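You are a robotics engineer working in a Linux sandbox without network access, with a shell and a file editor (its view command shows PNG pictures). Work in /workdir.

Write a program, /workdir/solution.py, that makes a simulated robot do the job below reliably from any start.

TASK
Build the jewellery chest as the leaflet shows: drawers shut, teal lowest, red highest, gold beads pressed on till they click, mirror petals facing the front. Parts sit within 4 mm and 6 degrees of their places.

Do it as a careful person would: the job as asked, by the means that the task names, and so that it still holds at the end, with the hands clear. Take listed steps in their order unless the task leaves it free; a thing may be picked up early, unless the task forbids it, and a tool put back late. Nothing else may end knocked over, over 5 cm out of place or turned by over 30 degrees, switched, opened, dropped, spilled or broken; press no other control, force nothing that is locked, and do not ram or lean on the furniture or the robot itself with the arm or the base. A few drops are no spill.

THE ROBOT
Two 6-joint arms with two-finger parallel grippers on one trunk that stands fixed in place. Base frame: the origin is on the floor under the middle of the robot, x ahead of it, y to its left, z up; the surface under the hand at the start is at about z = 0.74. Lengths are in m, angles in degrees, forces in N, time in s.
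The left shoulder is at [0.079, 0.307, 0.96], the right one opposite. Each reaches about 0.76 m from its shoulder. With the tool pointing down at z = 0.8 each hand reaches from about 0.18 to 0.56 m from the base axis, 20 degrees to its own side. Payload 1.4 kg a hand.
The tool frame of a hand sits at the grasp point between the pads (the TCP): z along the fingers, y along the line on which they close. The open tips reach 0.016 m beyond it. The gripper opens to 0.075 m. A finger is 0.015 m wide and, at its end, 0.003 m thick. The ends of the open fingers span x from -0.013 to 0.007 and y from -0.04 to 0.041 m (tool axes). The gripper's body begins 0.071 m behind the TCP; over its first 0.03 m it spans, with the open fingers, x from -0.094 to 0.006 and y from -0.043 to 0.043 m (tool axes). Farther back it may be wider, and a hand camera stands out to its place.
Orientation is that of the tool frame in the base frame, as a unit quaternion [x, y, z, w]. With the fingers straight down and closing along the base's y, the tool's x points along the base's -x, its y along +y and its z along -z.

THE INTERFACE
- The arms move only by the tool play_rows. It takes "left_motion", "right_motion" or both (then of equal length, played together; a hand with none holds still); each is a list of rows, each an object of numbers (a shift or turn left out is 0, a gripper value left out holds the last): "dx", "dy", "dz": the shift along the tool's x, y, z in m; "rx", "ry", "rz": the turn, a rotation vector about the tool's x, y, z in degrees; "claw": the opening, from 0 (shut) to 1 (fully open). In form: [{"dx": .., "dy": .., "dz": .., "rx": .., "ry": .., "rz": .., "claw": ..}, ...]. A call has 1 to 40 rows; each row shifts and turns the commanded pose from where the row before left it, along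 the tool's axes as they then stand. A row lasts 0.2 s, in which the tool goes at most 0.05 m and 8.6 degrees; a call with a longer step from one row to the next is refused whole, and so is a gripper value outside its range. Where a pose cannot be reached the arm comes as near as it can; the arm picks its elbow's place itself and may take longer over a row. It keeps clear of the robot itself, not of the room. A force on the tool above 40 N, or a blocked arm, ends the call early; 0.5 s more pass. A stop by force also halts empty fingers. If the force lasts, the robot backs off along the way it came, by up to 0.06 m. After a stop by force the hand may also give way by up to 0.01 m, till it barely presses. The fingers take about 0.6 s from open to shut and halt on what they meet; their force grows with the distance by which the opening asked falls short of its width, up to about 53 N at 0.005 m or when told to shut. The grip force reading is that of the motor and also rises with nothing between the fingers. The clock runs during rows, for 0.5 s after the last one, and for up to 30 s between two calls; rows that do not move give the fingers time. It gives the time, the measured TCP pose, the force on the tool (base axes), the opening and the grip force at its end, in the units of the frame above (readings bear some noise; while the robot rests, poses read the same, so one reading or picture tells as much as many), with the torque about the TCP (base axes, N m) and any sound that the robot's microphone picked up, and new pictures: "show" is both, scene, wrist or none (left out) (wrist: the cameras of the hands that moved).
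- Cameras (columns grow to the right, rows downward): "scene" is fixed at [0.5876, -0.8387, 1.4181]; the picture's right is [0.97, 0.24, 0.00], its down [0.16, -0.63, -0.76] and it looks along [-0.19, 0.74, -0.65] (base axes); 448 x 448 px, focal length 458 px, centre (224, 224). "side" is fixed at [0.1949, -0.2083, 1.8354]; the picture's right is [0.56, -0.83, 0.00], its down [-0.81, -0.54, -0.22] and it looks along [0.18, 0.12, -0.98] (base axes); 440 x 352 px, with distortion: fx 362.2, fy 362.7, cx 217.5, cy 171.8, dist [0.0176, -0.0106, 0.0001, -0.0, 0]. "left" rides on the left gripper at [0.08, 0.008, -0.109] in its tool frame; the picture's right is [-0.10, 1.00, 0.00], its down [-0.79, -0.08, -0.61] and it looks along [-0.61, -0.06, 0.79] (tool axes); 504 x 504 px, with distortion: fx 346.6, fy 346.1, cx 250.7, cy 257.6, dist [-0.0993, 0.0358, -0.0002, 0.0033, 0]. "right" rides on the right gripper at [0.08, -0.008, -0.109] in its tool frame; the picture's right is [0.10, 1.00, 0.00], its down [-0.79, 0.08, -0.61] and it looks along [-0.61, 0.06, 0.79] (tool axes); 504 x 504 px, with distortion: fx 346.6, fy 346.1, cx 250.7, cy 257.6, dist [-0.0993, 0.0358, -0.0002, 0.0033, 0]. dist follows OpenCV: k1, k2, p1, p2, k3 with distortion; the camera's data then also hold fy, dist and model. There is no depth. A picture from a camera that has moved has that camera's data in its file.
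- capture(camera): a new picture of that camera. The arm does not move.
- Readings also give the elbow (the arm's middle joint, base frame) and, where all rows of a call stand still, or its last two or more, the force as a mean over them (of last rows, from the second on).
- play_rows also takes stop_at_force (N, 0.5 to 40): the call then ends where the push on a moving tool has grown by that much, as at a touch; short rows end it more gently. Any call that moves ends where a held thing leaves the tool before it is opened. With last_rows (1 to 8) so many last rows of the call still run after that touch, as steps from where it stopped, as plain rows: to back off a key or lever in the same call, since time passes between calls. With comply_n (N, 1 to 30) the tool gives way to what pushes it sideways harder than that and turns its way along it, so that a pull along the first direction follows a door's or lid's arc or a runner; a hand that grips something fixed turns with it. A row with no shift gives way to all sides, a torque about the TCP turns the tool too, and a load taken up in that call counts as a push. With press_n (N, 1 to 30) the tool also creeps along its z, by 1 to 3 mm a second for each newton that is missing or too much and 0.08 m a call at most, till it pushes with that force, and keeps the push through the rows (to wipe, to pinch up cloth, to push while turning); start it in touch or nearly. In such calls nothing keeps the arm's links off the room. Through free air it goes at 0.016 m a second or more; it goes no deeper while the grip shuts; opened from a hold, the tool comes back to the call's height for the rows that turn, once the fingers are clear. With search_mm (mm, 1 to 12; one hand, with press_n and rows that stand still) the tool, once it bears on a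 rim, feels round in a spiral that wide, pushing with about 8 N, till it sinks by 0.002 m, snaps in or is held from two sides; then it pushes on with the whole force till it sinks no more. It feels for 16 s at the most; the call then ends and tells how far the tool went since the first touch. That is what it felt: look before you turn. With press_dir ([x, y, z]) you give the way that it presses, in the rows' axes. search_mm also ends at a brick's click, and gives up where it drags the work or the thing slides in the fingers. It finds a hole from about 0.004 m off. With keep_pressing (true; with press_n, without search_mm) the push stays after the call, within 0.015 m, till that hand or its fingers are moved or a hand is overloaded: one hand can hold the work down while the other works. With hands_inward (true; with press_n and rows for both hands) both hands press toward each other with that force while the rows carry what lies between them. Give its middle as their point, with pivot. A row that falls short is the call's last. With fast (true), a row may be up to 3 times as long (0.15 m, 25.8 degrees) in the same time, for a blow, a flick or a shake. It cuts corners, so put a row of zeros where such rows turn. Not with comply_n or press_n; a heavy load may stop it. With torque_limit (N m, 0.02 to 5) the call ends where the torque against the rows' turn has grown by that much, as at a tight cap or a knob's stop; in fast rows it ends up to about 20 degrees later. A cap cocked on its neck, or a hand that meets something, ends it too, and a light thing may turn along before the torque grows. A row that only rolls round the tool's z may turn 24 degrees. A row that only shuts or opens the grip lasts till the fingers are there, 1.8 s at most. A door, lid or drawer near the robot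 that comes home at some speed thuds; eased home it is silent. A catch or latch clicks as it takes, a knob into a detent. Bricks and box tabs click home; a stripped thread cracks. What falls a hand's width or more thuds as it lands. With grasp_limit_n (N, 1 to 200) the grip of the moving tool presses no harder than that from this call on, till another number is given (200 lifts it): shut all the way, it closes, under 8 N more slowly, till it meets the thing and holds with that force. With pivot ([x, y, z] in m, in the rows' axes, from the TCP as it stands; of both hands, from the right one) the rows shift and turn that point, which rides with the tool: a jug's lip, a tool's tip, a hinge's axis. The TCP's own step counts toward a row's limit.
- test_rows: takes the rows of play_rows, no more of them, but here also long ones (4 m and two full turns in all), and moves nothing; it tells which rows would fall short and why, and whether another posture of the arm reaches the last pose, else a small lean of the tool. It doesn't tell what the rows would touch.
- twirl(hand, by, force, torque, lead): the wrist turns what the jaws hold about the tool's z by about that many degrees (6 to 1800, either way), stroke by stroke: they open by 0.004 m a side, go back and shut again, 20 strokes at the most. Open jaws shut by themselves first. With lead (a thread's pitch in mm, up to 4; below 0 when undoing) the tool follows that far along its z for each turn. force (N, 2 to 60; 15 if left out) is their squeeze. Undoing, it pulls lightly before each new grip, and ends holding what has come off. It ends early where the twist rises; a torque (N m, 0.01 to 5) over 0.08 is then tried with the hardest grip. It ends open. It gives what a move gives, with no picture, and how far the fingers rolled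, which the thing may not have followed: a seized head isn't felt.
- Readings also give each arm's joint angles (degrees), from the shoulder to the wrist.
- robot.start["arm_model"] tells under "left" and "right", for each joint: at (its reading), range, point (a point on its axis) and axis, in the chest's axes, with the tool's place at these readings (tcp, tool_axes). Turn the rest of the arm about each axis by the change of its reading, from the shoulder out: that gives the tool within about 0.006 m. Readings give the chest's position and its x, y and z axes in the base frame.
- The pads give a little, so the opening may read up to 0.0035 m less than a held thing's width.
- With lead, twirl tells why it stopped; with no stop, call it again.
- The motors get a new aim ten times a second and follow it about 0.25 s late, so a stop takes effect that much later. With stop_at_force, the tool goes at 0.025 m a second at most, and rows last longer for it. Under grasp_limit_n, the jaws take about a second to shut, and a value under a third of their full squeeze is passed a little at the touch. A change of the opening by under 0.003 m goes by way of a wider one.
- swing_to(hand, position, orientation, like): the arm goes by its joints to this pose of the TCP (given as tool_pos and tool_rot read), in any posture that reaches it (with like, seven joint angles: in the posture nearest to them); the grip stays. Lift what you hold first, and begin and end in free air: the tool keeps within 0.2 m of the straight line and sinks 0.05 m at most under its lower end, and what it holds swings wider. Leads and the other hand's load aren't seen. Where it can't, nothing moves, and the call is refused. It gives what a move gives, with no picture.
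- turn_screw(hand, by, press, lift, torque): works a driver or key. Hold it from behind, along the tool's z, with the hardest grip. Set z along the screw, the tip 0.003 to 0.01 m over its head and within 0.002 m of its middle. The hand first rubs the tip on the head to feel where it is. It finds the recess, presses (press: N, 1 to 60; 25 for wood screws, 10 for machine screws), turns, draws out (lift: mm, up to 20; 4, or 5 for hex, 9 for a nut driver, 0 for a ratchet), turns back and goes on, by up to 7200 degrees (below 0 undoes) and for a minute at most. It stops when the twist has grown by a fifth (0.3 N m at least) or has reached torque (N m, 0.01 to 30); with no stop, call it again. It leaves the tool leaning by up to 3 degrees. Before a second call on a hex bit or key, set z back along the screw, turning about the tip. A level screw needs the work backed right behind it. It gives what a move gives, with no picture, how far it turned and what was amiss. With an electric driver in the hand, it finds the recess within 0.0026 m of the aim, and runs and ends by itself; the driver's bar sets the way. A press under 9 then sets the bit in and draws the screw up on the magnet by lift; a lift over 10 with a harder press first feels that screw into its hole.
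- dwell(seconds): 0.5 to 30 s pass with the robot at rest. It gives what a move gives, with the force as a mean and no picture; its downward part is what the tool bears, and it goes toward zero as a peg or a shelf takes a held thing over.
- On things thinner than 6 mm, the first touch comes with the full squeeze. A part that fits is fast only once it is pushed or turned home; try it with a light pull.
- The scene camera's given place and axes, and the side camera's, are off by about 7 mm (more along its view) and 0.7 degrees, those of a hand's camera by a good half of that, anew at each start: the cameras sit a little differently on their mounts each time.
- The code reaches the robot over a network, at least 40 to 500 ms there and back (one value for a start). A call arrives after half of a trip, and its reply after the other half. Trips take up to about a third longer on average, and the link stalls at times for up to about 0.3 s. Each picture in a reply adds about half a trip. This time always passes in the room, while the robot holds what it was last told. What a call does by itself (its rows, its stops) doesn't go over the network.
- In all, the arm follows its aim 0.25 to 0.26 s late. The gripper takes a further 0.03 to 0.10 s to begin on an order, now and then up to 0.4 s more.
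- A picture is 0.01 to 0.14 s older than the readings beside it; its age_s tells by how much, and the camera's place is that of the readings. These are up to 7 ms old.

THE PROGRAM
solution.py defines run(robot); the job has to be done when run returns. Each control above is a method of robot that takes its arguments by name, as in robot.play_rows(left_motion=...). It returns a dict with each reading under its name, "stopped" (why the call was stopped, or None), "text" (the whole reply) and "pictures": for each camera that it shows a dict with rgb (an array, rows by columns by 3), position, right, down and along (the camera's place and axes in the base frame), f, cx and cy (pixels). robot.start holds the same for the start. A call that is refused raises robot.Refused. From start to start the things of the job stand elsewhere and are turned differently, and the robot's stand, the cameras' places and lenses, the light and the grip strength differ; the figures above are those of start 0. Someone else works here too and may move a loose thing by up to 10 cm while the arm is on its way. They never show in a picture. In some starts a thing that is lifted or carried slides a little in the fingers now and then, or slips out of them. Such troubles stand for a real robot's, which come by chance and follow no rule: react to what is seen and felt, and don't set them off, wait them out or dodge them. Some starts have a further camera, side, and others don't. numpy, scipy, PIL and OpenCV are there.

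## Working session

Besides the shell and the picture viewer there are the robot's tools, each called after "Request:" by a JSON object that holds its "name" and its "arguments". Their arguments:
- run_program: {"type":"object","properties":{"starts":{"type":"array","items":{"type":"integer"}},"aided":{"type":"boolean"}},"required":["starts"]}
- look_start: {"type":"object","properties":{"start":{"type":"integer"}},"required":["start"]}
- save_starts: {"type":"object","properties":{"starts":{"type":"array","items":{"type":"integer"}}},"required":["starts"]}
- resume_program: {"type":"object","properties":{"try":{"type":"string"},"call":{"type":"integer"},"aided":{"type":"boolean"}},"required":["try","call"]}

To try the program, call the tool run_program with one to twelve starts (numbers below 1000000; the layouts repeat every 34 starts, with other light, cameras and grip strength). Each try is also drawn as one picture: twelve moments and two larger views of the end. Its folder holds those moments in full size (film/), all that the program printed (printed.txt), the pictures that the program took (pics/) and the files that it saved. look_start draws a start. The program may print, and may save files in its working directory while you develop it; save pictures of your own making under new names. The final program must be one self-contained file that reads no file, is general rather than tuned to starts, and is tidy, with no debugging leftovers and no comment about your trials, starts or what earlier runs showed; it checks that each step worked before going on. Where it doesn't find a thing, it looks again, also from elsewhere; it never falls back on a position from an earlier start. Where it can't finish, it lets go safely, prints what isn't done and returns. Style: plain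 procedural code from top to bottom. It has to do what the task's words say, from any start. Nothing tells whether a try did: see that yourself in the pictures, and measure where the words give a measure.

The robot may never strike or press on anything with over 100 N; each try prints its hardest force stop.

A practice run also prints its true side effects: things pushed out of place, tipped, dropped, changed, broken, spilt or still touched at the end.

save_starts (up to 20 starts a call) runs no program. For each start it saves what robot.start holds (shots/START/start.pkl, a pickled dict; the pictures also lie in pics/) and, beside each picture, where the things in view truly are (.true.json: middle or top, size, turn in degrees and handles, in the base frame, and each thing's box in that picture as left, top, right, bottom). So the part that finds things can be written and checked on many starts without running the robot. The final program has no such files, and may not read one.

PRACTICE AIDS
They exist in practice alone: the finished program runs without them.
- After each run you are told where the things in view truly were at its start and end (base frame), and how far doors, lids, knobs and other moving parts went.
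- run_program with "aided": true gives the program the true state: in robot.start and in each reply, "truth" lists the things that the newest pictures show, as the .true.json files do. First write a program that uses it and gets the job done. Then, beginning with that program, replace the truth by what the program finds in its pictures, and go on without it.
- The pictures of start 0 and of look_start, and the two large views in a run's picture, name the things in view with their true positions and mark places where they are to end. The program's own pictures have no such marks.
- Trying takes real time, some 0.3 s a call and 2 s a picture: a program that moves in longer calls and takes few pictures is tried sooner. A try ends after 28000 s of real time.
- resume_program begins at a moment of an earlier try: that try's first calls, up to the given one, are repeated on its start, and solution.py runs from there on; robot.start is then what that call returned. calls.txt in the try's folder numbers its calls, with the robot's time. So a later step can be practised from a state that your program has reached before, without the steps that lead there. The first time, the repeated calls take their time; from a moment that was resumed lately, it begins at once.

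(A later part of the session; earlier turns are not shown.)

```bash
cd /workdir && cat src/h_fit.py src/i_find.py src/j_survey.py
```

```text
# ---------------------------------------------------------------- fitting shapes to pictures

# A pose's score is the share of its edges on contrast, plus this much for the right colours
# next to them, less this much for each squared standard deviation from where it was expected.
COLOUR_WEIGHT, DOUBT_WEIGHT = 0.5, 0.005


def strength(change):
    """The size of a change in the logarithms of red, green and blue; that of hue counts more."""
    light = change.mean(-1)
    return np.sqrt(light ** 2 + 3 * ((change - light[..., None]) ** 2).sum(-1))


def edge_evidence(view, shape, T, pivot, screens, steps):
    """For each point on the shape's visible edges: how a nudge about the pivot moves it across the
    edge, and at the given steps (pixels) across, the picture's contrast and how well the colours next to it fit."""
    eye, edges = view["pose"][:3, 3], shape["edges"] @ T[:3, :3].T
    points = edges[:, 0] + T[:3, 3]
    facing = (edges[:, 2:] * unit(eye - points)[:, None]).sum(2) > 0.02
    use = (facing[:, 0] != facing[:, 1]) | (facing.all(1) & ((edges[:, 2] * edges[:, 3]).sum(1) < 0.65))
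    use &= in_picture(view, pixels_of(view, points), 5) & ((points - eye) @ view["pose"][:3, 2] > 25)
    use[use] = ~(hidden(points[use], eye, [(shape, T)], -0.2) | hidden(points[use], eye, screens, 1.2))
    points, edges, facing, colours = points[use], edges[use], facing[use], shape["edge colours"][use]
    pixels = pixels_of(view, points)
    slopes = np.stack([pixels_of(view, points + 0.1 * axis) - pixels for axis in (X, Y, Z)], 2) / 0.1
    along = (slopes @ edges[:, 1, :, None])[..., 0]
    long_enough = length(along) > 0.25 * np.abs(slopes).max((1, 2))
    along = unit(along + 1e-9)
    across = along[:, ::-1] * [-1, 1]
    by_shift = (across[:, None] @ slopes)[:, 0]
    A = np.c_[by_shift, np.radians(cross(points - pivot, by_shift))]
    line = pixels[:, None] + steps[:, None] * across[:, None]
    tones = np.array([[sample(view["log"], line + (a * across + b * along)[:, None]) for b in (-2, 0, 2)] for a in (-0.7, 0.7)])
    contrast = np.maximum(strength((tones[1] - tones[0]).mean(0)) - 0.25 * strength((tones[:, 2] - tones[:, 0]).mean(0)), 0)
    fitting = np.zeros_like(contrast)
    for k in (0, 1):
        inward = (unit(cross(cross(edges[:, 3 - k], edges[:, 2 + k]), edges[:, 2 + k])) * by_shift).sum(1)
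        inside, outside = (line + (offset[:, None] * across)[:, None] for offset in (np.clip(2 * inward, -2, 2), -2 * np.sign(inward)))
        for colour in set(colours[:, k]) & set(view.get("like", ())):
            rows = (colours[:, k] == colour) & facing[:, k]
            within, beyond = (sample(view["like"][colour], spots[rows]) for spots in (inside, outside))
            fitting[rows] += np.where(facing[rows, 1 - k, None], within / 2, within - beyond / 2)
    return A[long_enough], contrast[long_enough], fitting[long_enough], pixels[long_enough]


def crests(contrast):
    """Contrast scaled to 0 .. 1 where it peaks across the edge, 0 elsewhere."""
    return (contrast >= ndimage.maximum_filter1d(contrast, 5, axis=1)) * contrast ** 2 / (contrast ** 2 + 0.05 ** 2)


def shares_of(A, doubt):
    """Weights of the edge points: more for those that alone tell of some nudge."""
    pull = (A @ np.linalg.solve(np.eye(6) + doubt @ A.T @ A * 5 / len(A), doubt) * A).sum(1)
    pull = 1 + np.minimum(pull / pull.mean(), 6)
    return pull / pull.sum()


def rough_steps(A, contrast, fitting, steps, doubt, offset, width):
    """Distinct nudges with high scores, the best first, by a random search that narrows from `width` pixels to one.

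    The offset is the nudge already made."""
    chance, peaks, shares = np.random.default_rng(0), crests(contrast), shares_of(A, doubt)
    values, vectors = np.linalg.eigh(doubt)
    root, pitch = vectors * np.sqrt(np.maximum(values, 1e-9)), steps[1] - steps[0]
    A, centre, best = A @ root, np.linalg.solve(root, offset), np.zeros((1, 6))
    for blur in np.geomspace(width, 1, 2 + int(2.3 * np.log(width))):
        span, pull = 1.5 * blur / pitch, A * np.sqrt(shares)[:, None]
        kernel = -(np.arange(-int(span), int(span) + 1) / (span + 0.1)) ** 2
        table = ndimage.grey_dilation(peaks, structure=kernel[None], mode="nearest") + COLOUR_WEIGHT * fitting
        spread = np.linalg.cholesky(np.linalg.inv(np.eye(6) + pull.T @ pull / (1.2 * blur) ** 2))
        if blur == width and not offset.any():
            spread = 1.2 * np.eye(6)
        tried = np.vstack([best, best[chance.integers(len(best), size=1500)] + chance.normal(size=(1500, 6)) @ spread.T])
        index = np.clip(((tried @ A.T - steps[0]) / pitch + 0.5).astype(int), 0, len(steps) - 1)
        scores = table[np.arange(len(A)), index] @ shares - DOUBT_WEIGHT * ((tried + centre) ** 2).sum(1)
        tried, best = tried[np.argsort(-scores)[:300]], []
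        while len(tried) and len(best) < 30:
            best.append(tried[0])
            tried = tried[length((tried - tried[0]) @ pull.T) > (blur / 2 if blur > 1.01 else 2)]
        best = np.array(best)
    return best @ root.T


def settle(evidence, guess, T, doubt, views):
    """From a rough pose to the nearest good one: its score, the pose, and the share of its edges that show."""
    wide, near = np.arange(-14, 14, 0.7), np.arange(-4, 4.1, 0.5)
    for width in (None, 2, 1.5, 1.2):
        A, contrast, fitting = evidence(T, near if width else wide)
        if len(A) < 12:
            return -np.inf, guess, 0.0
        if width is None:
            T = nudged(T, rough_steps(A, contrast, fitting, wide, doubt, difference(T, guess), 2.3)[0])
            continue
        peaks, rows = crests(contrast), np.arange(len(A))
        index = (peaks * np.sqrt(contrast) * np.exp(-0.5 * (near / width) ** 2))[:, 1:-1].argmax(1) + 1
        before, peak, after = (contrast[rows, index + k] for k in (-1, 0, 1))
        miss = near[index] + 0.5 * np.clip(0.5 * (after - before) / np.maximum(2 * peak - before - after, 1e-6), -1, 1)
        step, offset, peaks = np.zeros(6), difference(T, guess), peaks[rows, index]
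        for _ in range(3):
            trust = peaks / (1 + ((miss - A @ step) / (0.5 * width)) ** 2) ** 2 * min(1, 20 * views / len(A)) / 0.5 ** 2
            H = A.T @ (A * trust[:, None])
            step = np.linalg.solve(np.eye(6) + doubt @ H, doubt @ (A.T @ (trust * miss) + H @ offset)) - offset
        T = nudged(T, step)
    shares, miss, offset = shares_of(A, doubt), miss - A @ step, difference(T, guess)
    score = shares @ (peaks * np.maximum(1 - (miss / 2) ** 2, 0) + COLOUR_WEIGHT * fitting[:, len(near) // 2])
    return score - DOUBT_WEIGHT * offset @ np.linalg.pinv(doubt) @ offset, T, shares @ ((np.abs(miss) < 1.2) & (peaks > 0.3))


def fit_bodies(sights, bodies, doubt):
    """Moves the (shape, pose) bodies as one, within the doubt about the first, till their edges meet the pictures'.

    sights are (view, screening bodies) pairs.  Gives the first body's pose, and the share of the edges that show there."""
    def evidence(T, steps):
        moved = [(shape, T @ inverse(guess) @ each) for shape, each in bodies]
        found = [edge_evidence(view, *body, T[:3, 3], screens + moved[:i] + moved[i + 1:], steps)
                 for view, screens in sights for i, body in enumerate(moved)]
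        return [np.vstack(column) for column in zip(*found)][:3]

    guess = bodies[0][1]
    A = evidence(guess, np.zeros(1))[0]
    if len(A) < 12:
        return guess, 0.0
    spread = np.sqrt((A @ doubt * A).sum(1))
    reach = np.clip(4 + 3 * spread.max(), 6, 80)
    steps = np.arange(-reach, reach, 0.7)
    rough = rough_steps(*evidence(guess, steps), steps, doubt, np.zeros(6), max(1.5, 0.45 * spread.mean()))
    return max((settle(evidence, guess, nudged(guess, step), doubt, len(sights)) for step in rough[:3]), key=lambda each: each[0])[1:]


# ---------------------------------------------------------------- finding parts

def spread_doubt(part, shift, height, tilt, spin):
    """A doubt about a part's pose; a bead's turn does not show, so it is left alone."""
    turns = np.array([tilt, tilt, spin]) * (part["kind"] != "bead")
    return np.diag(np.r_[shift, shift, height, turns] ** 2)


def resting_poses(shape):
    """The poses in which a shape lies steadily on the board."""
    hull, centre, poses = ConvexHull(shape["corners"]), shape["faces"][:, 0].mean(0), []
    for plane in np.unique(hull.equations.round(3) + 0.0, axis=0):
        down, height = unit(plane[:3]), -(plane[:3] @ centre + plane[3])
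        R = Rotation.align_vectors([-Z], [down])[0].as_matrix()
        corners = (shape["corners"] - centre) @ R.T
        footing = corners[corners[:, 2] < 1 - height, :2]
        if -ConvexHull(footing, qhull_options="QJ").equations[:, 2].max() > 0.3 * height:
            if all(T[2, :3] @ R[2] < 0.995 for T in poses):
                poses.append(pose(Z * height - R @ centre, R))
    return sorted(poses, key=lambda T: -T[2, 2])


def colour_match(view, shape, poses, free):
    """For each pose: how well the faces' colours show in the picture's free parts, and how much of them is in view."""
    eyes = apply(inverse(poses), view["pose"][None, :3, 3])
    scores, weights, shares = [], [], []
    for colour in np.unique(shape["face colours"]):
        faces = shape["faces"][shape["face colours"] == colour]
        faces = faces[np.random.default_rng(0).permutation(len(faces))[:90]]
        facing = np.maximum((unit(eyes - faces[:, 0]) * faces[:, 1]).sum(2), 0) + 1e-6
        pixels = pixels_of(view, apply(poses, faces[:, 0]))
        seen = facing * in_picture(view, pixels) * sample(free, pixels)
        scores.append(((seen * sample(view["like"][colour], pixels)).sum(1) + 0.2 * (facing - seen).sum(1)) / facing.sum(1))
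        shares.append(seen.sum(1) / facing.sum(1))
    return np.prod(scores, 0) ** (1 / len(scores)), np.mean(shares, 0)


def search(world, view, name, middle):
    """Poses on the board, around the middle, at which the part's colours show; the best first."""
    shape, chance = world["parts"][name]["shape"], np.random.default_rng(0)
    free, size = 1 - silhouette(view, screens_in(world, view, [name])), length(shape["high"] - shape["low"])
    step, yaws = min(size / 6, 14), np.arange(0, 360, 20 if size > 40 else 360)
    x, y, yaw = (each.ravel() for each in np.meshgrid(*[middle[k] + np.arange(-150, 151, step) for k in (0, 1)], yaws))
    places = np.c_[x, y, 0 * x, 0 * x, 0 * x, yaw]
    places = places[(x > -250) & (x < 115) & in_picture(view, pixels_of(view, places[:, :3]))]
    found = []
    for rest in resting_poses(shape)[:None if world["parts"][name].get("fallen") else 1] if len(places) else []:
        tried = places
        for spread in (1, 0.5, 0.25, 0):
            scores = colour_match(view, shape, nudged(np.eye(4), tried) @ rest, free)[0]
            best = tried[np.argsort(-scores)[:1 + int(20 * spread)]]
            noise = spread * chance.normal(size=(500, 6)) * (step / 2, step / 2, 0, 0, 0, 10)
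            tried = np.vstack([best, best[chance.integers(len(best), size=500)] + noise])
        found.append((scores.max(), nudged(np.eye(4), best[0]) @ rest))
    return [T for score, T in sorted(found, key=lambda each: -each[0]) if score > 0.4]


def refit(world, view, name, doubt, T=None):
    """Fits a free part to the view.  Gives the pose if its edges and colours show there, else None."""
    part, screens = world["parts"][name], screens_in(world, view, [name])
    T, support = fit_bodies([(view, screens)], [(part["shape"], part["pose"] if T is None else T)], doubt)
    colour, share = colour_match(view, part["shape"], T[None], 1 - silhouette(view, screens))
    return T if support > 0.45 and colour[0] - 0.2 * (1 - share[0]) > 0.4 * share[0] else None


def recognise(world, view, name, middle):
    """Looks in the view for a part, where it is taken to be or else around the middle."""
    part = world["parts"][name]
    T = refit(world, view, name, spread_doubt(part, 2.5, 1, 1.5, 2)) if part["known"] else None
    for guess in search(world, view, name, middle) if T is None and middle is not None else []:
        T = refit(world, view, name, spread_doubt(part, 4, 1.5, 2.5, 5), guess)
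        if T is not None:
            break
    if T is not None:
        part.update(pose=T, known=True, sure=True)
    return T is not None


def find(world, name):
    """Looks for a part where it was last, then ever farther around, from changing sides.  Notes what else shows."""
    part = world["parts"][name]
    last = apply(part["pose"], (part["shape"]["low"] + part["shape"]["high"]) / 2)
    spots = sorted((np.array([x, y, 10.0]) for x in (-140, 20) for y in range(-420, 421, 140)), key=lambda spot: length(spot - last))
    for count, spot in enumerate([last, last] + spots):
        nearer = min(HANDS, key=lambda hand: length(true_base(world["arms"][hand])[:3, 3] - spot))
        for hand in (nearer, OTHER[nearer])[::-1 if count == 1 else 1]:
            view = park(world, OTHER[hand]) and look_at(world, hand, spot, steep=60, distance=260 if count else 230, but=[name])
            if view:
                break
        if view and recognise(world, view, name, spot):
            for other, each in world["parts"].items():
                place = each["pose"][:3, 3]
                if not (each["sure"] or each["holder"]) and in_picture(view, pixels_of(view, place), 40):
                    recognise(world, view, other, None if each["known"] else place)
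            return True
    part["known"] = False
    return False


# ---------------------------------------------------------------- getting one's bearings

def measure_seat(arm, picture):
    """Where the camera sits on the hand, from the open fingertips in its picture."""
    tips = new_shape([piece for side in (-1, 1) for piece in finger_pieces(side, arm["gap"])[:2]], step=1.5)
    tips.update({key: tips[key][tips["edges"][:, 0, 2] > -20] for key in ("edges", "edge colours")})
    view = dict(new_view(picture), pose=arm["camera"])
    T, support = fit_bodies([(view, [])], [(tips, np.eye(4))], np.diag([4.0, 4, 4, 0, 0, 0]) ** 2)
    if support > 0.45:
        arm["usual"][SEAT][:3] = arm["error"][SEAT][:3] = -T[:3, 3]
        arm["spread"][SEAT][:3] = 0.3


def survey(world):
    """Finds the board with each hand's camera, and takes a first measure of each arm's errors."""
    for hand in HANDS:
        measure_seat(world["arms"][hand], world["robot"].start["pictures"][hand])
        resync(world, hand)
    for hand in ("right", "left"):
        arm, other, side = world["arms"][hand], world["arms"][OTHER[hand]], 1 if hand == "left" else -1
        park(world, OTHER[hand])
        for x, y in ((0, 0), (0, 120 * side), (-60, -100 * side), (60, 0), (-60, 220 * side)):
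            if not arm["sightings"]:
                look_at(world, hand, (x, y, 22), steep=55, distance=330)
        if not arm["sightings"]:
            return False
        if not other["sightings"]:
            for k in (12, 13, 17):
                other["usual"][k] = other["error"][k] = arm["error"][k]
            other["spread"][12:14] = 20
            other["doubt"] = np.diag(other["spread"] ** 2)
        look_at(world, hand, (0, 0, 22), heading=-70 * side, steep=55, distance=230)
        look_at(world, hand, (0, 0, 22), heading=0, steep=40, distance=220)
    return True
```

```bash
cd /workdir && cat src/k_plan.py src/m_run.py
```

```text
# ---------------------------------------------------------------- choosing grasps

BACK_OFF = pose(-Z * 45)
# The hand as a few balls, (x, z, radius) in the tool frame, for a first guess at whether two hands fit.
HAND_BALLS = np.array([(0, 9, 8), (-6, -5, 14), (-15, -25, 23), (-28, -48, 34), (-66, -68, 40), (-20, -72, 40),
                       (-44, -125, 42), (-44, -185, 48), (45, -118, 16), (90, -115, 24)], float)


def pinches_of(kind):
    """Places to pinch a part: point, closing axis, width, the spot (x, z) of the pads that meets the point, cost."""
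    if kind in ("side", "back"):
        spots = [(0, 95, 0), (-24, 95, 0.5), (24, 95, 0.5), (-24, 52, 0.5), (24, 52, 0.5), (-24, 14, 1), (24, 14, 1), (0, 12, 1)]
        tabs = [((0, 0, 112), X, 29, (x, 8), 25) for x in (4.5, 5.5, 6.5)] + [((0, 0, -7), X, 29, (0.5, 14.5), 25)]
        return [((x, 0, z), Y, 5, (0.5, 0), cost) for x, z, cost in spots] + tabs
    if kind == "top":
        rim = [(-35, -30), (-35, 0), (-35, 30), (-20, -43), (-20, 43)]
        return ([((18, y, 17), X, 18, (0.5, depth), abs(y) / 40) for y in (-30, 0, 30) for depth in (11, 13)]
                + [((x, y, 5.5), Z, 11, (0.5, 2), 1 + abs(y) / 40) for x, y in rim])
    if kind == "bead":
        return [((0, 0, 0), Y, 18, (x, 11.7), abs(x - 0.5) / 3) for x in (-2.2, 0.5, 3.3)]
    if kind in ("tall", "short"):
        height = SHAPES[kind]["high"][2]
        return ([((0, 0, z * height), Y, 5.5, (0.5, 4), cost) for z, cost in ((0.2, 1), (0.45, 0), (0.7, 0.5))]
                + [((0, 0, z * height), X, width * height, (0.5, 8), cost) for z, width, cost in ((0.29, 0.617, 9), (0.52, 0.585, 10))])
    return [((-10, 0, 16.5), Y, 6, (-4.5, 11.5), 0)] + [((18, side * 38.5, 24), Y, 3, (0.5, 10), 4) for side in (-1, 1)]


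def grasps_for(world, kind):
    """Tool poses on a part, with their widths and costs: its pinches at every angle that it leaves free."""
    if kind + " grasps" not in world:
        grasps, step = [], 5 if kind in ("bead", "teal", "purple", "red") else 15
        for point, axis, width, (x, z), cost in pinches_of(kind):
            for y in (axis, -axis):
                for along in turn(np.arange(0, 360, step)[:, None] * axis) @ np.roll(axis, 1):
                    G = pose(point, np.c_[cross(y, along), y, along]) @ pose((-x, 0, -z))
                    hands = hand_bodies(G, width + 5) + hand_bodies(G, width + 26)[1:3] + hand_bodies(G @ pose(-Z * 12), width + 26)[1:3]
                    if (step > 5 or along[2] < -0.45) and distance_to(SHAPES[kind], skin_of(hands)).min() > 0.8:
                        grasps.append((G, width, cost))
        world[kind + " grasps"] = [np.array(column, float) for column in zip(*grasps)]
    return world[kind + " grasps"]


def spins_of(kind):
    """The turns that leave a part as it is."""
    return pose(R=turn(np.arange(0, 360, {"bead": 15, "back": 180}.get(kind, 360))[:, None] * Z))


def posture_cost(arm, q):
    margin = joint_margin(arm, q).min(0)
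    return np.where(margin > 1.5, np.maximum(14 - margin, 0) / 4, np.inf)


def crowding(spare):
    """The cost of having so little room."""
    return np.where(spare > 1.5, np.maximum(7 - spare, 0) ** 2 / 2, np.inf)


def opening_at(arm, q, width, bodies):
    """How wide the fingers are best opened around a part of this width in these postures, and the room left then."""
    spare = [room(arm, q, width + extra, bodies).min() for extra in (22, 14, 8)]
    best = np.argmax(np.minimum(spare, (6, 4.5, 3)) + (0.2, 0.1, 0))
    return width + (22, 14, 8)[best], spare[best]


def meeting(world, name, giver, held, taken, widths):
    """Joint angles for giver and taker at which the part can change from the one grasp to the other."""
    one, two, chance, count = world["arms"][giver], world["arms"][OTHER[giver]], world["chance"], 1500
    yaw = chance.uniform(-30, 110, count) * (1 if giver == "right" else -1)
    R = (turn(yaw[:, None] * Z) @ turn(chance.uniform(0, 110, (count, 1)) * -Y) @ tool_pose((0, 0, 0))[:3, :3]
         @ turn(chance.uniform(-115, 115, (count, 1)) * Z))
    giving = pose(between_arms(world) + chance.uniform((230, -90, -70), (390, 90, 60), (count, 3)), R)
    taking = giving @ inverse(held) @ taken
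    q, p = (joints_to(arm, np.stack([T, T @ BACK_OFF])) for arm, T in ((one, giving), (two, taking)))
    cost = posture_cost(one, q) + posture_cost(two, p) + length(q[0] - one["q"]) / 100 + np.abs(p[0, :, 5]) / 100
    cost += np.maximum(np.abs(p[1, :, 0]) - 60, 0) / 10
    bodies, load = obstacles(world, [name]), [(world["parts"][name]["shape"], inverse(held))]
    for i in [i for i in np.argsort(cost)[:25] if cost[i] < 6]:
        if min(room(two, p[:, i], widths[1] + 26, arm_bodies(one, q[0, i], widths[0])).min(),
               room(one, q[:, i], widths[0] + 22, arm_bodies(two, p[0, i], widths[1])).min()) < 7:
            return None
        if min(leeway(two, p[:, i], one, q[0, i]).min(), room(one, q[:, i], widths[0] + 22, bodies, load).min() - 15,
               room(two, p[:, i], widths[1] + 26, bodies).min() - 15) > 10:
            return q[0, i], p[1, i]
    return None


def cheapest_chain(starts, swaps, ends):
    """The (hand, grasp) steps, with up to three changes of hand, that cost least in all."""
    best = np.inf, None
    for hand in HANDS:
        value, came = starts[hand], []
        for _ in range(4):
            total = value + ends[hand]
            if total.min() < best[0]:
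                chain = [(hand, total.argmin())]
                for origin in came[::-1]:
                    chain.insert(0, (OTHER[chain[0][0]], origin[chain[0][1]]))
                best = total.min(), chain
            through = value[:, None] + swaps[hand]
            value, came, hand = through.min(0), came + [through.argmin(0)], OTHER[hand]
    return best[1]


def plan(world, name, job):
    """How the part gets from where it is to the goal: a list of steps, each with a hand and its grasp.

    The first step has the part's pose to pick it at, later ones a meeting, the last one the goal as turned."""
    part, arms, way = world["parts"][name], world["arms"], job["way"]
    goal = shifted(job["goal"], -job["short"] * way)
    (grasps, widths, costs), spins, bodies = grasps_for(world, part["kind"]), spins_of(part["kind"]), obstacles(world, [name])
    if part["holder"]:
        grasps = np.concatenate([grasps, inverse(part["pose"])[None]])
        widths, costs = np.r_[widths, arms[part["holder"]]["gap"]], np.r_[costs, 0]
    poses = {"pick": pose_of(world, name) @ spins, "put": goal @ spins}
    lever = length(cross(grasps[:, :3, 3] - part["shape"]["faces"][:, 0].mean(0), way @ goal[:3, :3]))
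    joints, cost, guessed = {}, {}, {}
    for end, clear in (("pick", 30 * Z), ("put", (job["short"] - job["entry"] - job["hover"] - 3) * way)):
        T = poses[end][:, None] @ grasps
        outline = np.array([np.vstack([apply(P, shape["corners"]) for shape, P in hand_bodies(np.eye(4), width + 8)]) for width in widths])
        guessed[end] = crowding(clearance(apply(T, outline), bodies, 8).min(-1))
        for hand in HANDS:
            joints[end, hand] = joints_to(arms[hand], np.stack([T, T @ BACK_OFF, shifted(T, clear)]))
            cost[end, hand] = guessed[end] + posture_cost(arms[hand], joints[end, hand]) + costs / 2
            cost[end, hand] += (1 + T[..., 2, 2]) / 2 + (lever / 20 if end == "put" else 0)
            if end == "pick" and part["holder"]:
                cost[end, hand] = np.where((np.arange(len(grasps)) == len(grasps) - 1) & (hand == part["holder"]), 0, np.inf)[None]
    balls = apply(grasps, HAND_BALLS[:, :2] @ [X, Z]).astype(np.float32)
    apart = np.min([length(balls[:, None, k] - balls[None, :, m]) - HAND_BALLS[k, 2] - HAND_BALLS[m, 2]
                    for k in range(len(HAND_BALLS)) for m in range(len(HAND_BALLS))], 0)
    swaps = {hand: np.where(apart > 6, 4 + np.maximum(30 - apart, 0) / 10 + costs / 2, np.inf) for hand in HANDS}
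    checked = {}
    for _ in range(600):
        chain = cheapest_chain({hand: cost["pick", hand].min(0) for hand in HANDS}, swaps, {hand: cost["put", hand].min(0) for hand in HANDS})
        if chain is None:
            break
        steps = [{"hand": hand, "grasp": grasps[i], "width": widths[i]} for hand, i in chain]
        for end, k in (("put", -1), ("pick", 0))[:1 if part["holder"] else 2]:
            hand, i = chain[k]
            spin = cost[end, hand][:, i].argmin()
            if (end, hand, spin, i) not in checked:
                q = joints[end, hand][:, spin, i]
                opening, spare = opening_at(arms[hand], q[:2], widths[i], bodies)
                spare = min(spare, room(arms[hand], q[::2], widths[i], bodies).min())
                cost[end, hand][spin, i] += max(crowding(spare) - guessed[end][spin, i], 0) + (widths[i] + 22 - opening) / 7
                checked[end, hand, spin, i] = True
                break
            steps[k][end] = poses[end][spin]
        else:
            for step, (hand, i), (_, j) in zip(steps[1:], chain, chain[1:]):
                if (hand, i, j) not in checked:
                    checked[hand, i, j] = meeting(world, name, hand, grasps[i], grasps[j], widths[[i, j]])
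                step["meeting"] = checked[hand, i, j]
                if step["meeting"] is None:
                    swaps[hand][i, j] = np.inf
                    break
            else:
                return steps
    return None


# ---------------------------------------------------------------- the leaflet's steps

TRIES = 5


def new_job(goal, way, entry, mouth, on, play=(1, 1, 0.3, 0.2, 0.2, 1), short=0, most=10, push=None, hover=22):
    """The part enters the mouth along the way, and is home at the goal after `entry` mm."""
    return {"goal": goal, "way": way, "entry": entry, "mouth": np.array(mouth, float), "on": on, "play": play,
            "short": short, "most": most, "push": push, "hover": hover}


def leaflet():
    walls = ["plinth", "first side panel", "second side panel", "back panel"]
    jobs = {"first side panel": new_job(part_pose((1.5, 44, 22)), -Z, 15, (1.5, 44, 22), walls[:1]),
            "second side panel": new_job(part_pose((1.5, -44, 22), 180), -Z, 15, (1.5, -44, 22), walls[:2]),
            "back panel": new_job(part_pose((37, 0, 22), -90), -Z, 15, (37, 0, 22), walls[:3]),
            "top": new_job(part_pose((0, 0, 130.5)), -Z, 7, (0, 0, 137.5), walls, push=((-8, 0, 11), 0))}
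    for k, colour in enumerate(("teal", "purple", "red")):
        jobs[colour + " drawer"] = new_job(part_pose((-36.5, 0, 22 + 36 * k)), X, 66.5, (-36.5, 0, 38 + 36 * k), walls + ["top"], short=15, push=((-5, 0, 16.5), 18))
    for k, (name, colour) in enumerate((("first", "teal"), ("second", "purple"), ("third", "red"))):
        jobs[name + " bead"] = new_job(pose((-49, 0, 38.5 + 36 * k), turn(-90 * Y)), X, 9.5, (-51, 0, 38.5 + 36 * k), [colour + " drawer"],
                                       play=(1.5, 1.2, 0.6, 0.5, 0.5, 1), most=90, push=((0, 0, 7.5), 0))
    for name, y in (("first short petal", -36.5), ("second short petal", 36.5), ("tall petal", 0)):
        jobs[name] = new_job(part_pose((18, y, 152.5), -90), -Z, 10.5, (18, y, 152.5), ["top"])
    return jobs


def seat(world, name, job, goal):
    """Checks that a part that was let go is home, and presses it on where it isn't."""
    for allowed in (1.5 if job["push"] else 3.2, 2, 3.2):
        short = inspect(world, name, job, goal)
        if short is not None and short < allowed:
            world["parts"][name]["pose"] = goal
            return True
        if short is None or not (job["push"] and press(world, name, job)):
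            break
    world["parts"][name]["sure"] = False
    return False


def mount(world, name, job):
    part = world["parts"][name]
    for _ in range(TRIES):
        if not (still_held(world, name) or part["sure"] or find(world, name)):
            return False
        steps = plan(world, name, job)
        if steps is None:
            return False
        if not (part["holder"] or pick(world, name, steps[0])) or not all(hand_over(world, name, step) for step in steps[1:]):
            continue
        goal = pose(job["goal"][:3, 3], steps[-1]["put"][:3, :3])
        if put(world, name, job, goal) and seat(world, name, job, goal):
            return True
    return False


def run(robot):
    world = new_world(robot)
    if not survey(world):
        print("Not done: the board was not found.")
        return
    for name in [*STREWN, *leaflet()]:
        if not world["parts"][name]["sure"]:
            find(world, name)
    for name, job in leaflet().items():
        if not mount(world, name, job):
            print("Not done:", name)
            break
    for hand in HANDS:
        park(world, hand)
```

```bash
cd /workdir && cat src/l_act.py
```

```text
# ---------------------------------------------------------------- taking hold

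def doubt_at(T, doubt, point):
    """Restates a doubt about nudges of T, in its own axes, for nudges about the point in the outer axes."""
    R = T[:3, :3]
    A = np.hstack([np.vstack([R, 0 * R]), twists(T[None, :3, 3], R.T, point)])
    return A @ doubt @ A.T


def see_held(world, views, name, slip, astray):
    """Corrects a held part's place in its hand by the views.  Tells whether it showed in them.

    It may have slid and turned on the pads by `slip`, and the hand itself may be `astray` (mm and degrees)."""
    part = world["parts"][name]
    tool, T = tool_at(world["arms"][part["holder"]]), pose_of(world, name)
    spread = np.hypot((slip, 0.3, slip, 0.7, slip, 0.7), np.repeat((astray, astray / 3), 3)) * np.repeat((1, part["kind"] != "bead"), 3)
    seen, support = fit_bodies([(view, screens_in(world, view, [name])) for view in views], [(part["shape"], T)],
                               doubt_at(tool, np.diag(spread ** 2), T[:3, 3]))
    if support > 0.55:
        part["pose"] = inverse(tool) @ seen
    return support > 0.55


def still_held(world, name):
    """Whether the fingers still close on the part.  If not, it has to be looked for below them."""
    part = world["parts"][name]
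    if part["holder"] and abs(world["arms"][part["holder"]]["gap"] - part["gap"]) > max(1.5, 0.25 * part["gap"]):
        part.update(pose=pose(pose_of(world, name)[:3, 3] * (1, 1, 0)), holder=None, known=False, sure=False, fallen=True)
    return part["holder"] is not None


def relax(world, hand):
    """Takes the load off the arm."""
    arm = world["arms"][hand]
    play(world, hand, paced(arm, np.array([arm["aim"], arm["q"] + arm["bias"]]), 20))


def let_go(world, hand, opening):
    """Opens the fingers and draws them back."""
    relax(world, hand)
    for name in held_by(world, hand):
        world["parts"][name].update(pose=pose_of(world, name), holder=None)
    set_claw(world, hand, opening)
    glide(world, hand, tool_at(world["arms"][hand]) @ BACK_OFF)


def grip(world, name, step, opening):
    """Closes in on the part and shuts the fingers, which centre it.  Tells whether it is between them."""
    hand, part, arm = step["hand"], world["parts"][name], world["arms"][step["hand"]]
    T = pose_of(world, name) @ step["grasp"]
    if arrive(world, hand, T, T[:3, 2], 14, 1.2):
        miss = difference(inverse(tool_at(arm)) @ T, np.eye(4)) * (1, 0, 1, 0, 1, 0)
        set_claw(world, hand, 0)
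        if max(step["width"] - 4, 1) < arm["gap"] < step["width"] + 3:
            part.update(pose=nudged(np.eye(4), miss) @ inverse(step["grasp"]), holder=hand, gap=arm["gap"])
            return True
    let_go(world, hand, opening)
    return False


def close_up(world, hand, T, opening):
    """Brings the open hand to a pose from which it can close in on T, and takes a picture there."""
    arm, ready = world["arms"][hand], T @ BACK_OFF
    if travel(world, hand, joints_to(arm, ready), opening) and arrive(world, hand, ready, T[:3, 2], 8, 2.5):
        return look(world, hand)
    return None


def pick(world, name, step):
    hand, part, arm = step["hand"], world["parts"][name], world["arms"][step["hand"]]
    part["pose"], T = step["pick"], step["pick"] @ step["grasp"]
    opening = opening_at(arm, joints_to(arm, np.stack([T, T @ BACK_OFF])), step["width"], obstacles(world, [name]))[0]
    view = park(world, OTHER[hand]) and close_up(world, hand, T, opening)
    seen = refit(world, view, name, spread_doubt(part, 1.5, 0.7, 2 if part["kind"] == "top" else 0.7, 1.5)) if view else None
    if seen is None:
        part["sure"] = False
        return False
    part["pose"] = seen
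    return grip(world, name, step, opening) and glide(world, hand, shifted(tool_at(arm), 32 * Z)) and still_held(world, name)


def look_aslant(world, hand, T):
    """A picture of what the fingers would pinch at T, from one side."""
    arm, swings = world["arms"][hand], world["chance"].uniform((-55, -25, -25), (55, 25, 25), (300, 3))
    q = joints_to(arm, T @ pose(R=turn(swings)) @ pose(-Z * world["chance"].uniform(55, 100, (300, 1))))
    cost = posture_cost(arm, q[None]) + np.abs(np.abs(swings[:, 0]) - 40) / 4 + length(swings[:, 1:]) / 20
    for i in np.argsort(cost)[:40]:
        if cost[i] < 9 and free_room(world, hand, q[[i]], 75)[0] > 22:
            return look(world, hand) if travel(world, hand, q[i], 75) else None
    return None


def hand_over(world, name, step):
    """The taker looks at the part from the side, then from where it closes in."""
    taker, giver = step["hand"], world["arms"][OTHER[step["hand"]]]
    if not (park(world, taker) and travel(world, giver["name"], step["meeting"][0]) and still_held(world, name)):
        return False
    view = look_aslant(world, taker, pose_of(world, name) @ step["grasp"])
    if view and still_held(world, name):
        see_held(world, [view], name, 5, 1.5)
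    view = close_up(world, taker, pose_of(world, name) @ step["grasp"], step["width"] + 26)
    if not (view and still_held(world, name) and see_held(world, [view], name, 1, 1.8)):
        return False
    width = giver["gap"]
    if not grip(world, name, step, step["width"] + 26):
        return False
    let_go(world, giver["name"], width + 22)
    return still_held(world, name) and park(world, giver["name"])


# ---------------------------------------------------------------- fitting parts together

def anchor(world, view, job):
    """Moves the view so that the parts which the job builds on show where they are taken to stand."""
    bodies = [(world["parts"][name]["shape"], world["parts"][name]["pose"]) for name in job["on"]]
    T = bodies[0][1]
    doubt = np.diag(job["play"]) ** 2 + doubt_at(pose(view["pose"][:3, 3]), view["doubt"], T[:3, 3])
    seen, support = fit_bodies([(view, screens_in(world, view, job["on"]))], bodies, doubt)
    if support > 0.45:
        place_view(world, view, T @ inverse(seen) @ view["pose"])
    return support > 0.45


def take_aim(world, name, job, goal):
    """Measures the held part against its place, with its own hand's camera and with the other one.

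    The other hand stays to watch if it is out of the way there."""
    part = world["parts"][name]
    hand, arm, other = part["holder"], world["arms"][part["holder"]], world["arms"][OTHER[part["holder"]]]
    targets = [outline_near(world, names, job["mouth"]) for names in ([name], job["on"])]
    watch = look_at(world, OTHER[hand], targets, steep=35, distance=180, wanted=28, athwart=job["way"] / 2, along=tool_at(arm)[:3, 1])
    views = [view for view in (look(world, hand), watch) if view and (anchor(world, view, job) or view["placed"])]
    seen = len(views) > 0 and still_held(world, name) and see_held(world, views, name, 2.5 * len(views), 0.7)
    T = goal @ inverse(part["pose"]) if seen else tool_at(arm)
    q = joints_to(arm, np.stack([T, T @ BACK_OFF, shifted(T, -job["entry"] * job["way"])]))
    stays = watch and min(room(arm, q, arm["gap"] + 22, arm_bodies(other)).min() - 5, leeway(arm, q, other, other["q"]).min()) > 12
    world["watcher"] = OTHER[hand] if stays else None
    return (stays or park(world, OTHER[hand])) and seen


def rub(world, hand, way, ease):
    """Moves the command once round a small circle about the way, rocking the tool, and eases the push by so many mm."""
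    arm = world["arms"][hand]
    radii = turn(np.arange(0, 361, 45)[:, None] * way) @ np.roll(way, 1)
    steps = np.vstack([np.c_[4 * radii, 0.8 * cross(way, radii)], np.zeros(6)]) - np.r_[ease * way, 0, 0, 0]
    play(world, hand, arm["aim"] + joints_to(arm, nudged(tool_at(arm), steps)) - joints_to(arm, tool_at(arm)))


def peck(world, name, job, goal, scatter):
    """Sets the part lightly against its place and rubs it about there, again and again, till it enters.  Tells whether it did."""
    part, way = world["parts"][name], job["way"]
    hand, arm = part["holder"], world["arms"][part["holder"]]
    touching = shifted(goal, -job["entry"] * way)
    tip = apply(inverse(touching), job["mouth"])
    for offset in scatter:
        T = shifted(touching, offset) @ inverse(part["pose"])
        if not (stroke(world, hand, T, way, 6, 8) and still_held(world, name)):
            return False
        miss = apply(pose_of(world, name), tip) - job["mouth"] - offset
        if miss @ way < 4.5:
            rub(world, hand, way, -3)
        if (apply(pose_of(world, name), tip) - job["mouth"]) @ way > 4.5:
            return True
        arm["bias"] = arm["bias"] + 0.5 * (joints_to(arm, shifted(T, miss @ way * way - miss)) - joints_to(arm, T))
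    return False


def shove(world, hand, way, distance, most):
    """Pushes the tool so far along the way, leading it by up to `most` and steering it back onto its line."""
    arm = world["arms"][hand]
    start, steer, lead, gone = tool_at(arm), np.zeros(6), 5.0, 0.0
    for _ in range(60):
        on_line = shifted(start, gone * way)
        steer = np.clip(steer + 0.4 * (joints_to(arm, on_line) - arm["q"]), -4, 4)
        along = joints_to(arm, shifted(on_line, way)) - joints_to(arm, on_line)
        aim = joints_to(arm, on_line) + lead * along + FRICTION * np.sign(along) + arm["bias"] + steer
        played = play(world, hand, paced(arm, np.array([arm["aim"], aim]), 12))
        before, gone = gone, (tool_at(arm) - start)[:3, 3] @ way
        if not played or "click" in world["reply"]["text"] or gone > distance or (lead >= most and gone < before + 0.7):
            break
        lead = min(lead + 4, most) if gone < before + 2 else max(lead - 1, 5)
    return gone


def drive(world, name, job, goal):
    """Pushes a part that has entered on to where it is let go, and rubs it free where it sticks.  Tells whether it got there."""
    hand, way = world["parts"][name]["holder"], job["way"]
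    for _ in range(3):
        left = (goal - pose_of(world, name))[:3, 3] @ way - job["short"]
        if shove(world, hand, way, left + (0 if job["short"] else 2), job["most"]) > left - 2.5 or "click" in world["reply"]["text"]:
            return True
        rub(world, hand, way, 0)
    return False


def put(world, name, job, goal):
    part, way = world["parts"][name], job["way"]
    hand, arm = part["holder"], world["arms"][part["holder"]]
    hover, near = (shifted(goal, -(job["entry"] + back) * way) for back in (job["hover"], 6))
    if not (park(world, OTHER[hand]) and travel(world, hand, joints_to(arm, hover @ inverse(part["pose"])))):
        return False
    for spread in (0.3, 0.8, 1.3):
        if not (still_held(world, name) and arrive(world, hand, hover @ inverse(part["pose"]), way, 6, 3)):
            return False
        scatter = cross(way, world["chance"].normal(size=(4, 3))) * np.linspace(0, 2 * spread, 4)[:, None]
        if (take_aim(world, name, job, goal) and arrive(world, hand, near @ inverse(part["pose"]), way, 8, 1.0)
                and peck(world, name, job, goal, scatter) and drive(world, name, job, goal)):
            q = joints_to(arm, np.stack([tool_at(arm), tool_at(arm) @ BACK_OFF]))
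            let_go(world, hand, opening_at(arm, q, arm["gap"], obstacles(world, [name]))[0])
            return True
        if part["holder"]:
            relax(world, hand)
            glide(world, hand, shifted(tool_at(arm), ((hover - pose_of(world, name))[:3, 3] @ way) * way))
    return False


def press(world, name, job):
    """Pushes a part that has entered its place the rest of the way, with the fingertips on a spot of it."""
    part, way, bodies, (spot, gap) = world["parts"][name], job["way"], obstacles(world, [name]), job["push"]
    yaw, pitch = (each.ravel() for each in np.meshgrid(np.arange(-45, 46, 15), np.arange(0, 91, 5)))
    R = turn(yaw[:, None] * Z) @ turn(pitch[:, None] * -Y) @ tool_pose((0, 0, 0))[:3, :3]
    tips = apply(pose(R=R), box((-5, 6.3), (-gap / 2 - 1, gap / 2 + 1), (16,)))
    foremost = R @ (0.5, 0, 16)
    foremost += ((tips @ way).max(1) - foremost @ way)[:, None] * way
    T, short = pose(apply(job["goal"], spot) - foremost, R), (job["goal"] - part["pose"])[:3, 3] @ way
    options = []
    for hand, arm in world["arms"].items():
        q = joints_to(arm, np.stack([T, shifted(T, -short * way), shifted(T, -(short + 25) * way)]))
        cost = posture_cost(arm, q) + np.where(R[:, :, 2] @ way > 0.6, 6 * (1 - R[:, :, 2] @ way), np.inf) + np.abs(yaw) / 15
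        for i in [i for i in np.argsort(cost)[:40] if cost[i] < np.inf]:
            options.append((cost[i] + crowding(room(arm, q[:, i], gap, bodies).min()), hand, i))
    cost, hand, i = min(options, default=(np.inf, None, None))
    if cost == np.inf:
        return False
    arm, ready, world["watcher"] = world["arms"][hand], shifted(T[i], -(short + 25) * way), None
    if not (park(world, OTHER[hand]) and travel(world, hand, joints_to(arm, ready), gap) and arrive(world, hand, ready, way, 8, 2)):
        return False
    look(world, hand)
    if arrive(world, hand, shifted(ready, 20 * way), way, 8, 1.5):
        shove(world, hand, way, short + 8, job["most"])
    part["pose"] = shifted(part["pose"], max(short - 1, 0) * way)
    return glide(world, hand, shifted(tool_at(arm), -35 * way))


def inspect(world, name, job, goal):
    """How far short of its goal a part that was let go sits, or None if it does not show on the way there."""
    part, way = world["parts"][name], job["way"]
    part["pose"] = shifted(goal, -max((goal - part["pose"])[:3, 3] @ way, 0) * way)
    doubt = spread_doubt(part, 0.7, 0.7, 1.2, 1.2)
    doubt[:3, :3] += 3.5 ** 2 * np.outer(way, way)
    hands = sorted(HANDS, key=lambda hand: length(tool_at(world["arms"][hand])[:3, 3] - job["mouth"]))
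    for hand in [None] * bool(world["watcher"]) + hands:
        if hand is None:
            view = look(world, world["watcher"])
        else:
            targets = [outline_near(world, names, job["mouth"]) for names in ([name], job["on"])]
            view = park(world, OTHER[hand]) and look_at(world, hand, targets, steep=35, athwart=way, along=goal[:3, 1])
        seen = refit(world, view, name, doubt) if view and (anchor(world, view, job) or view["placed"]) else None
        miss = None if seen is None else difference(goal, seen)
        if miss is not None and length(cross(miss[:3], way)) < 3.5 and length(miss[3:]) < 5.5:
            part["pose"] = seen
            return miss[:3] @ way
    return None
```

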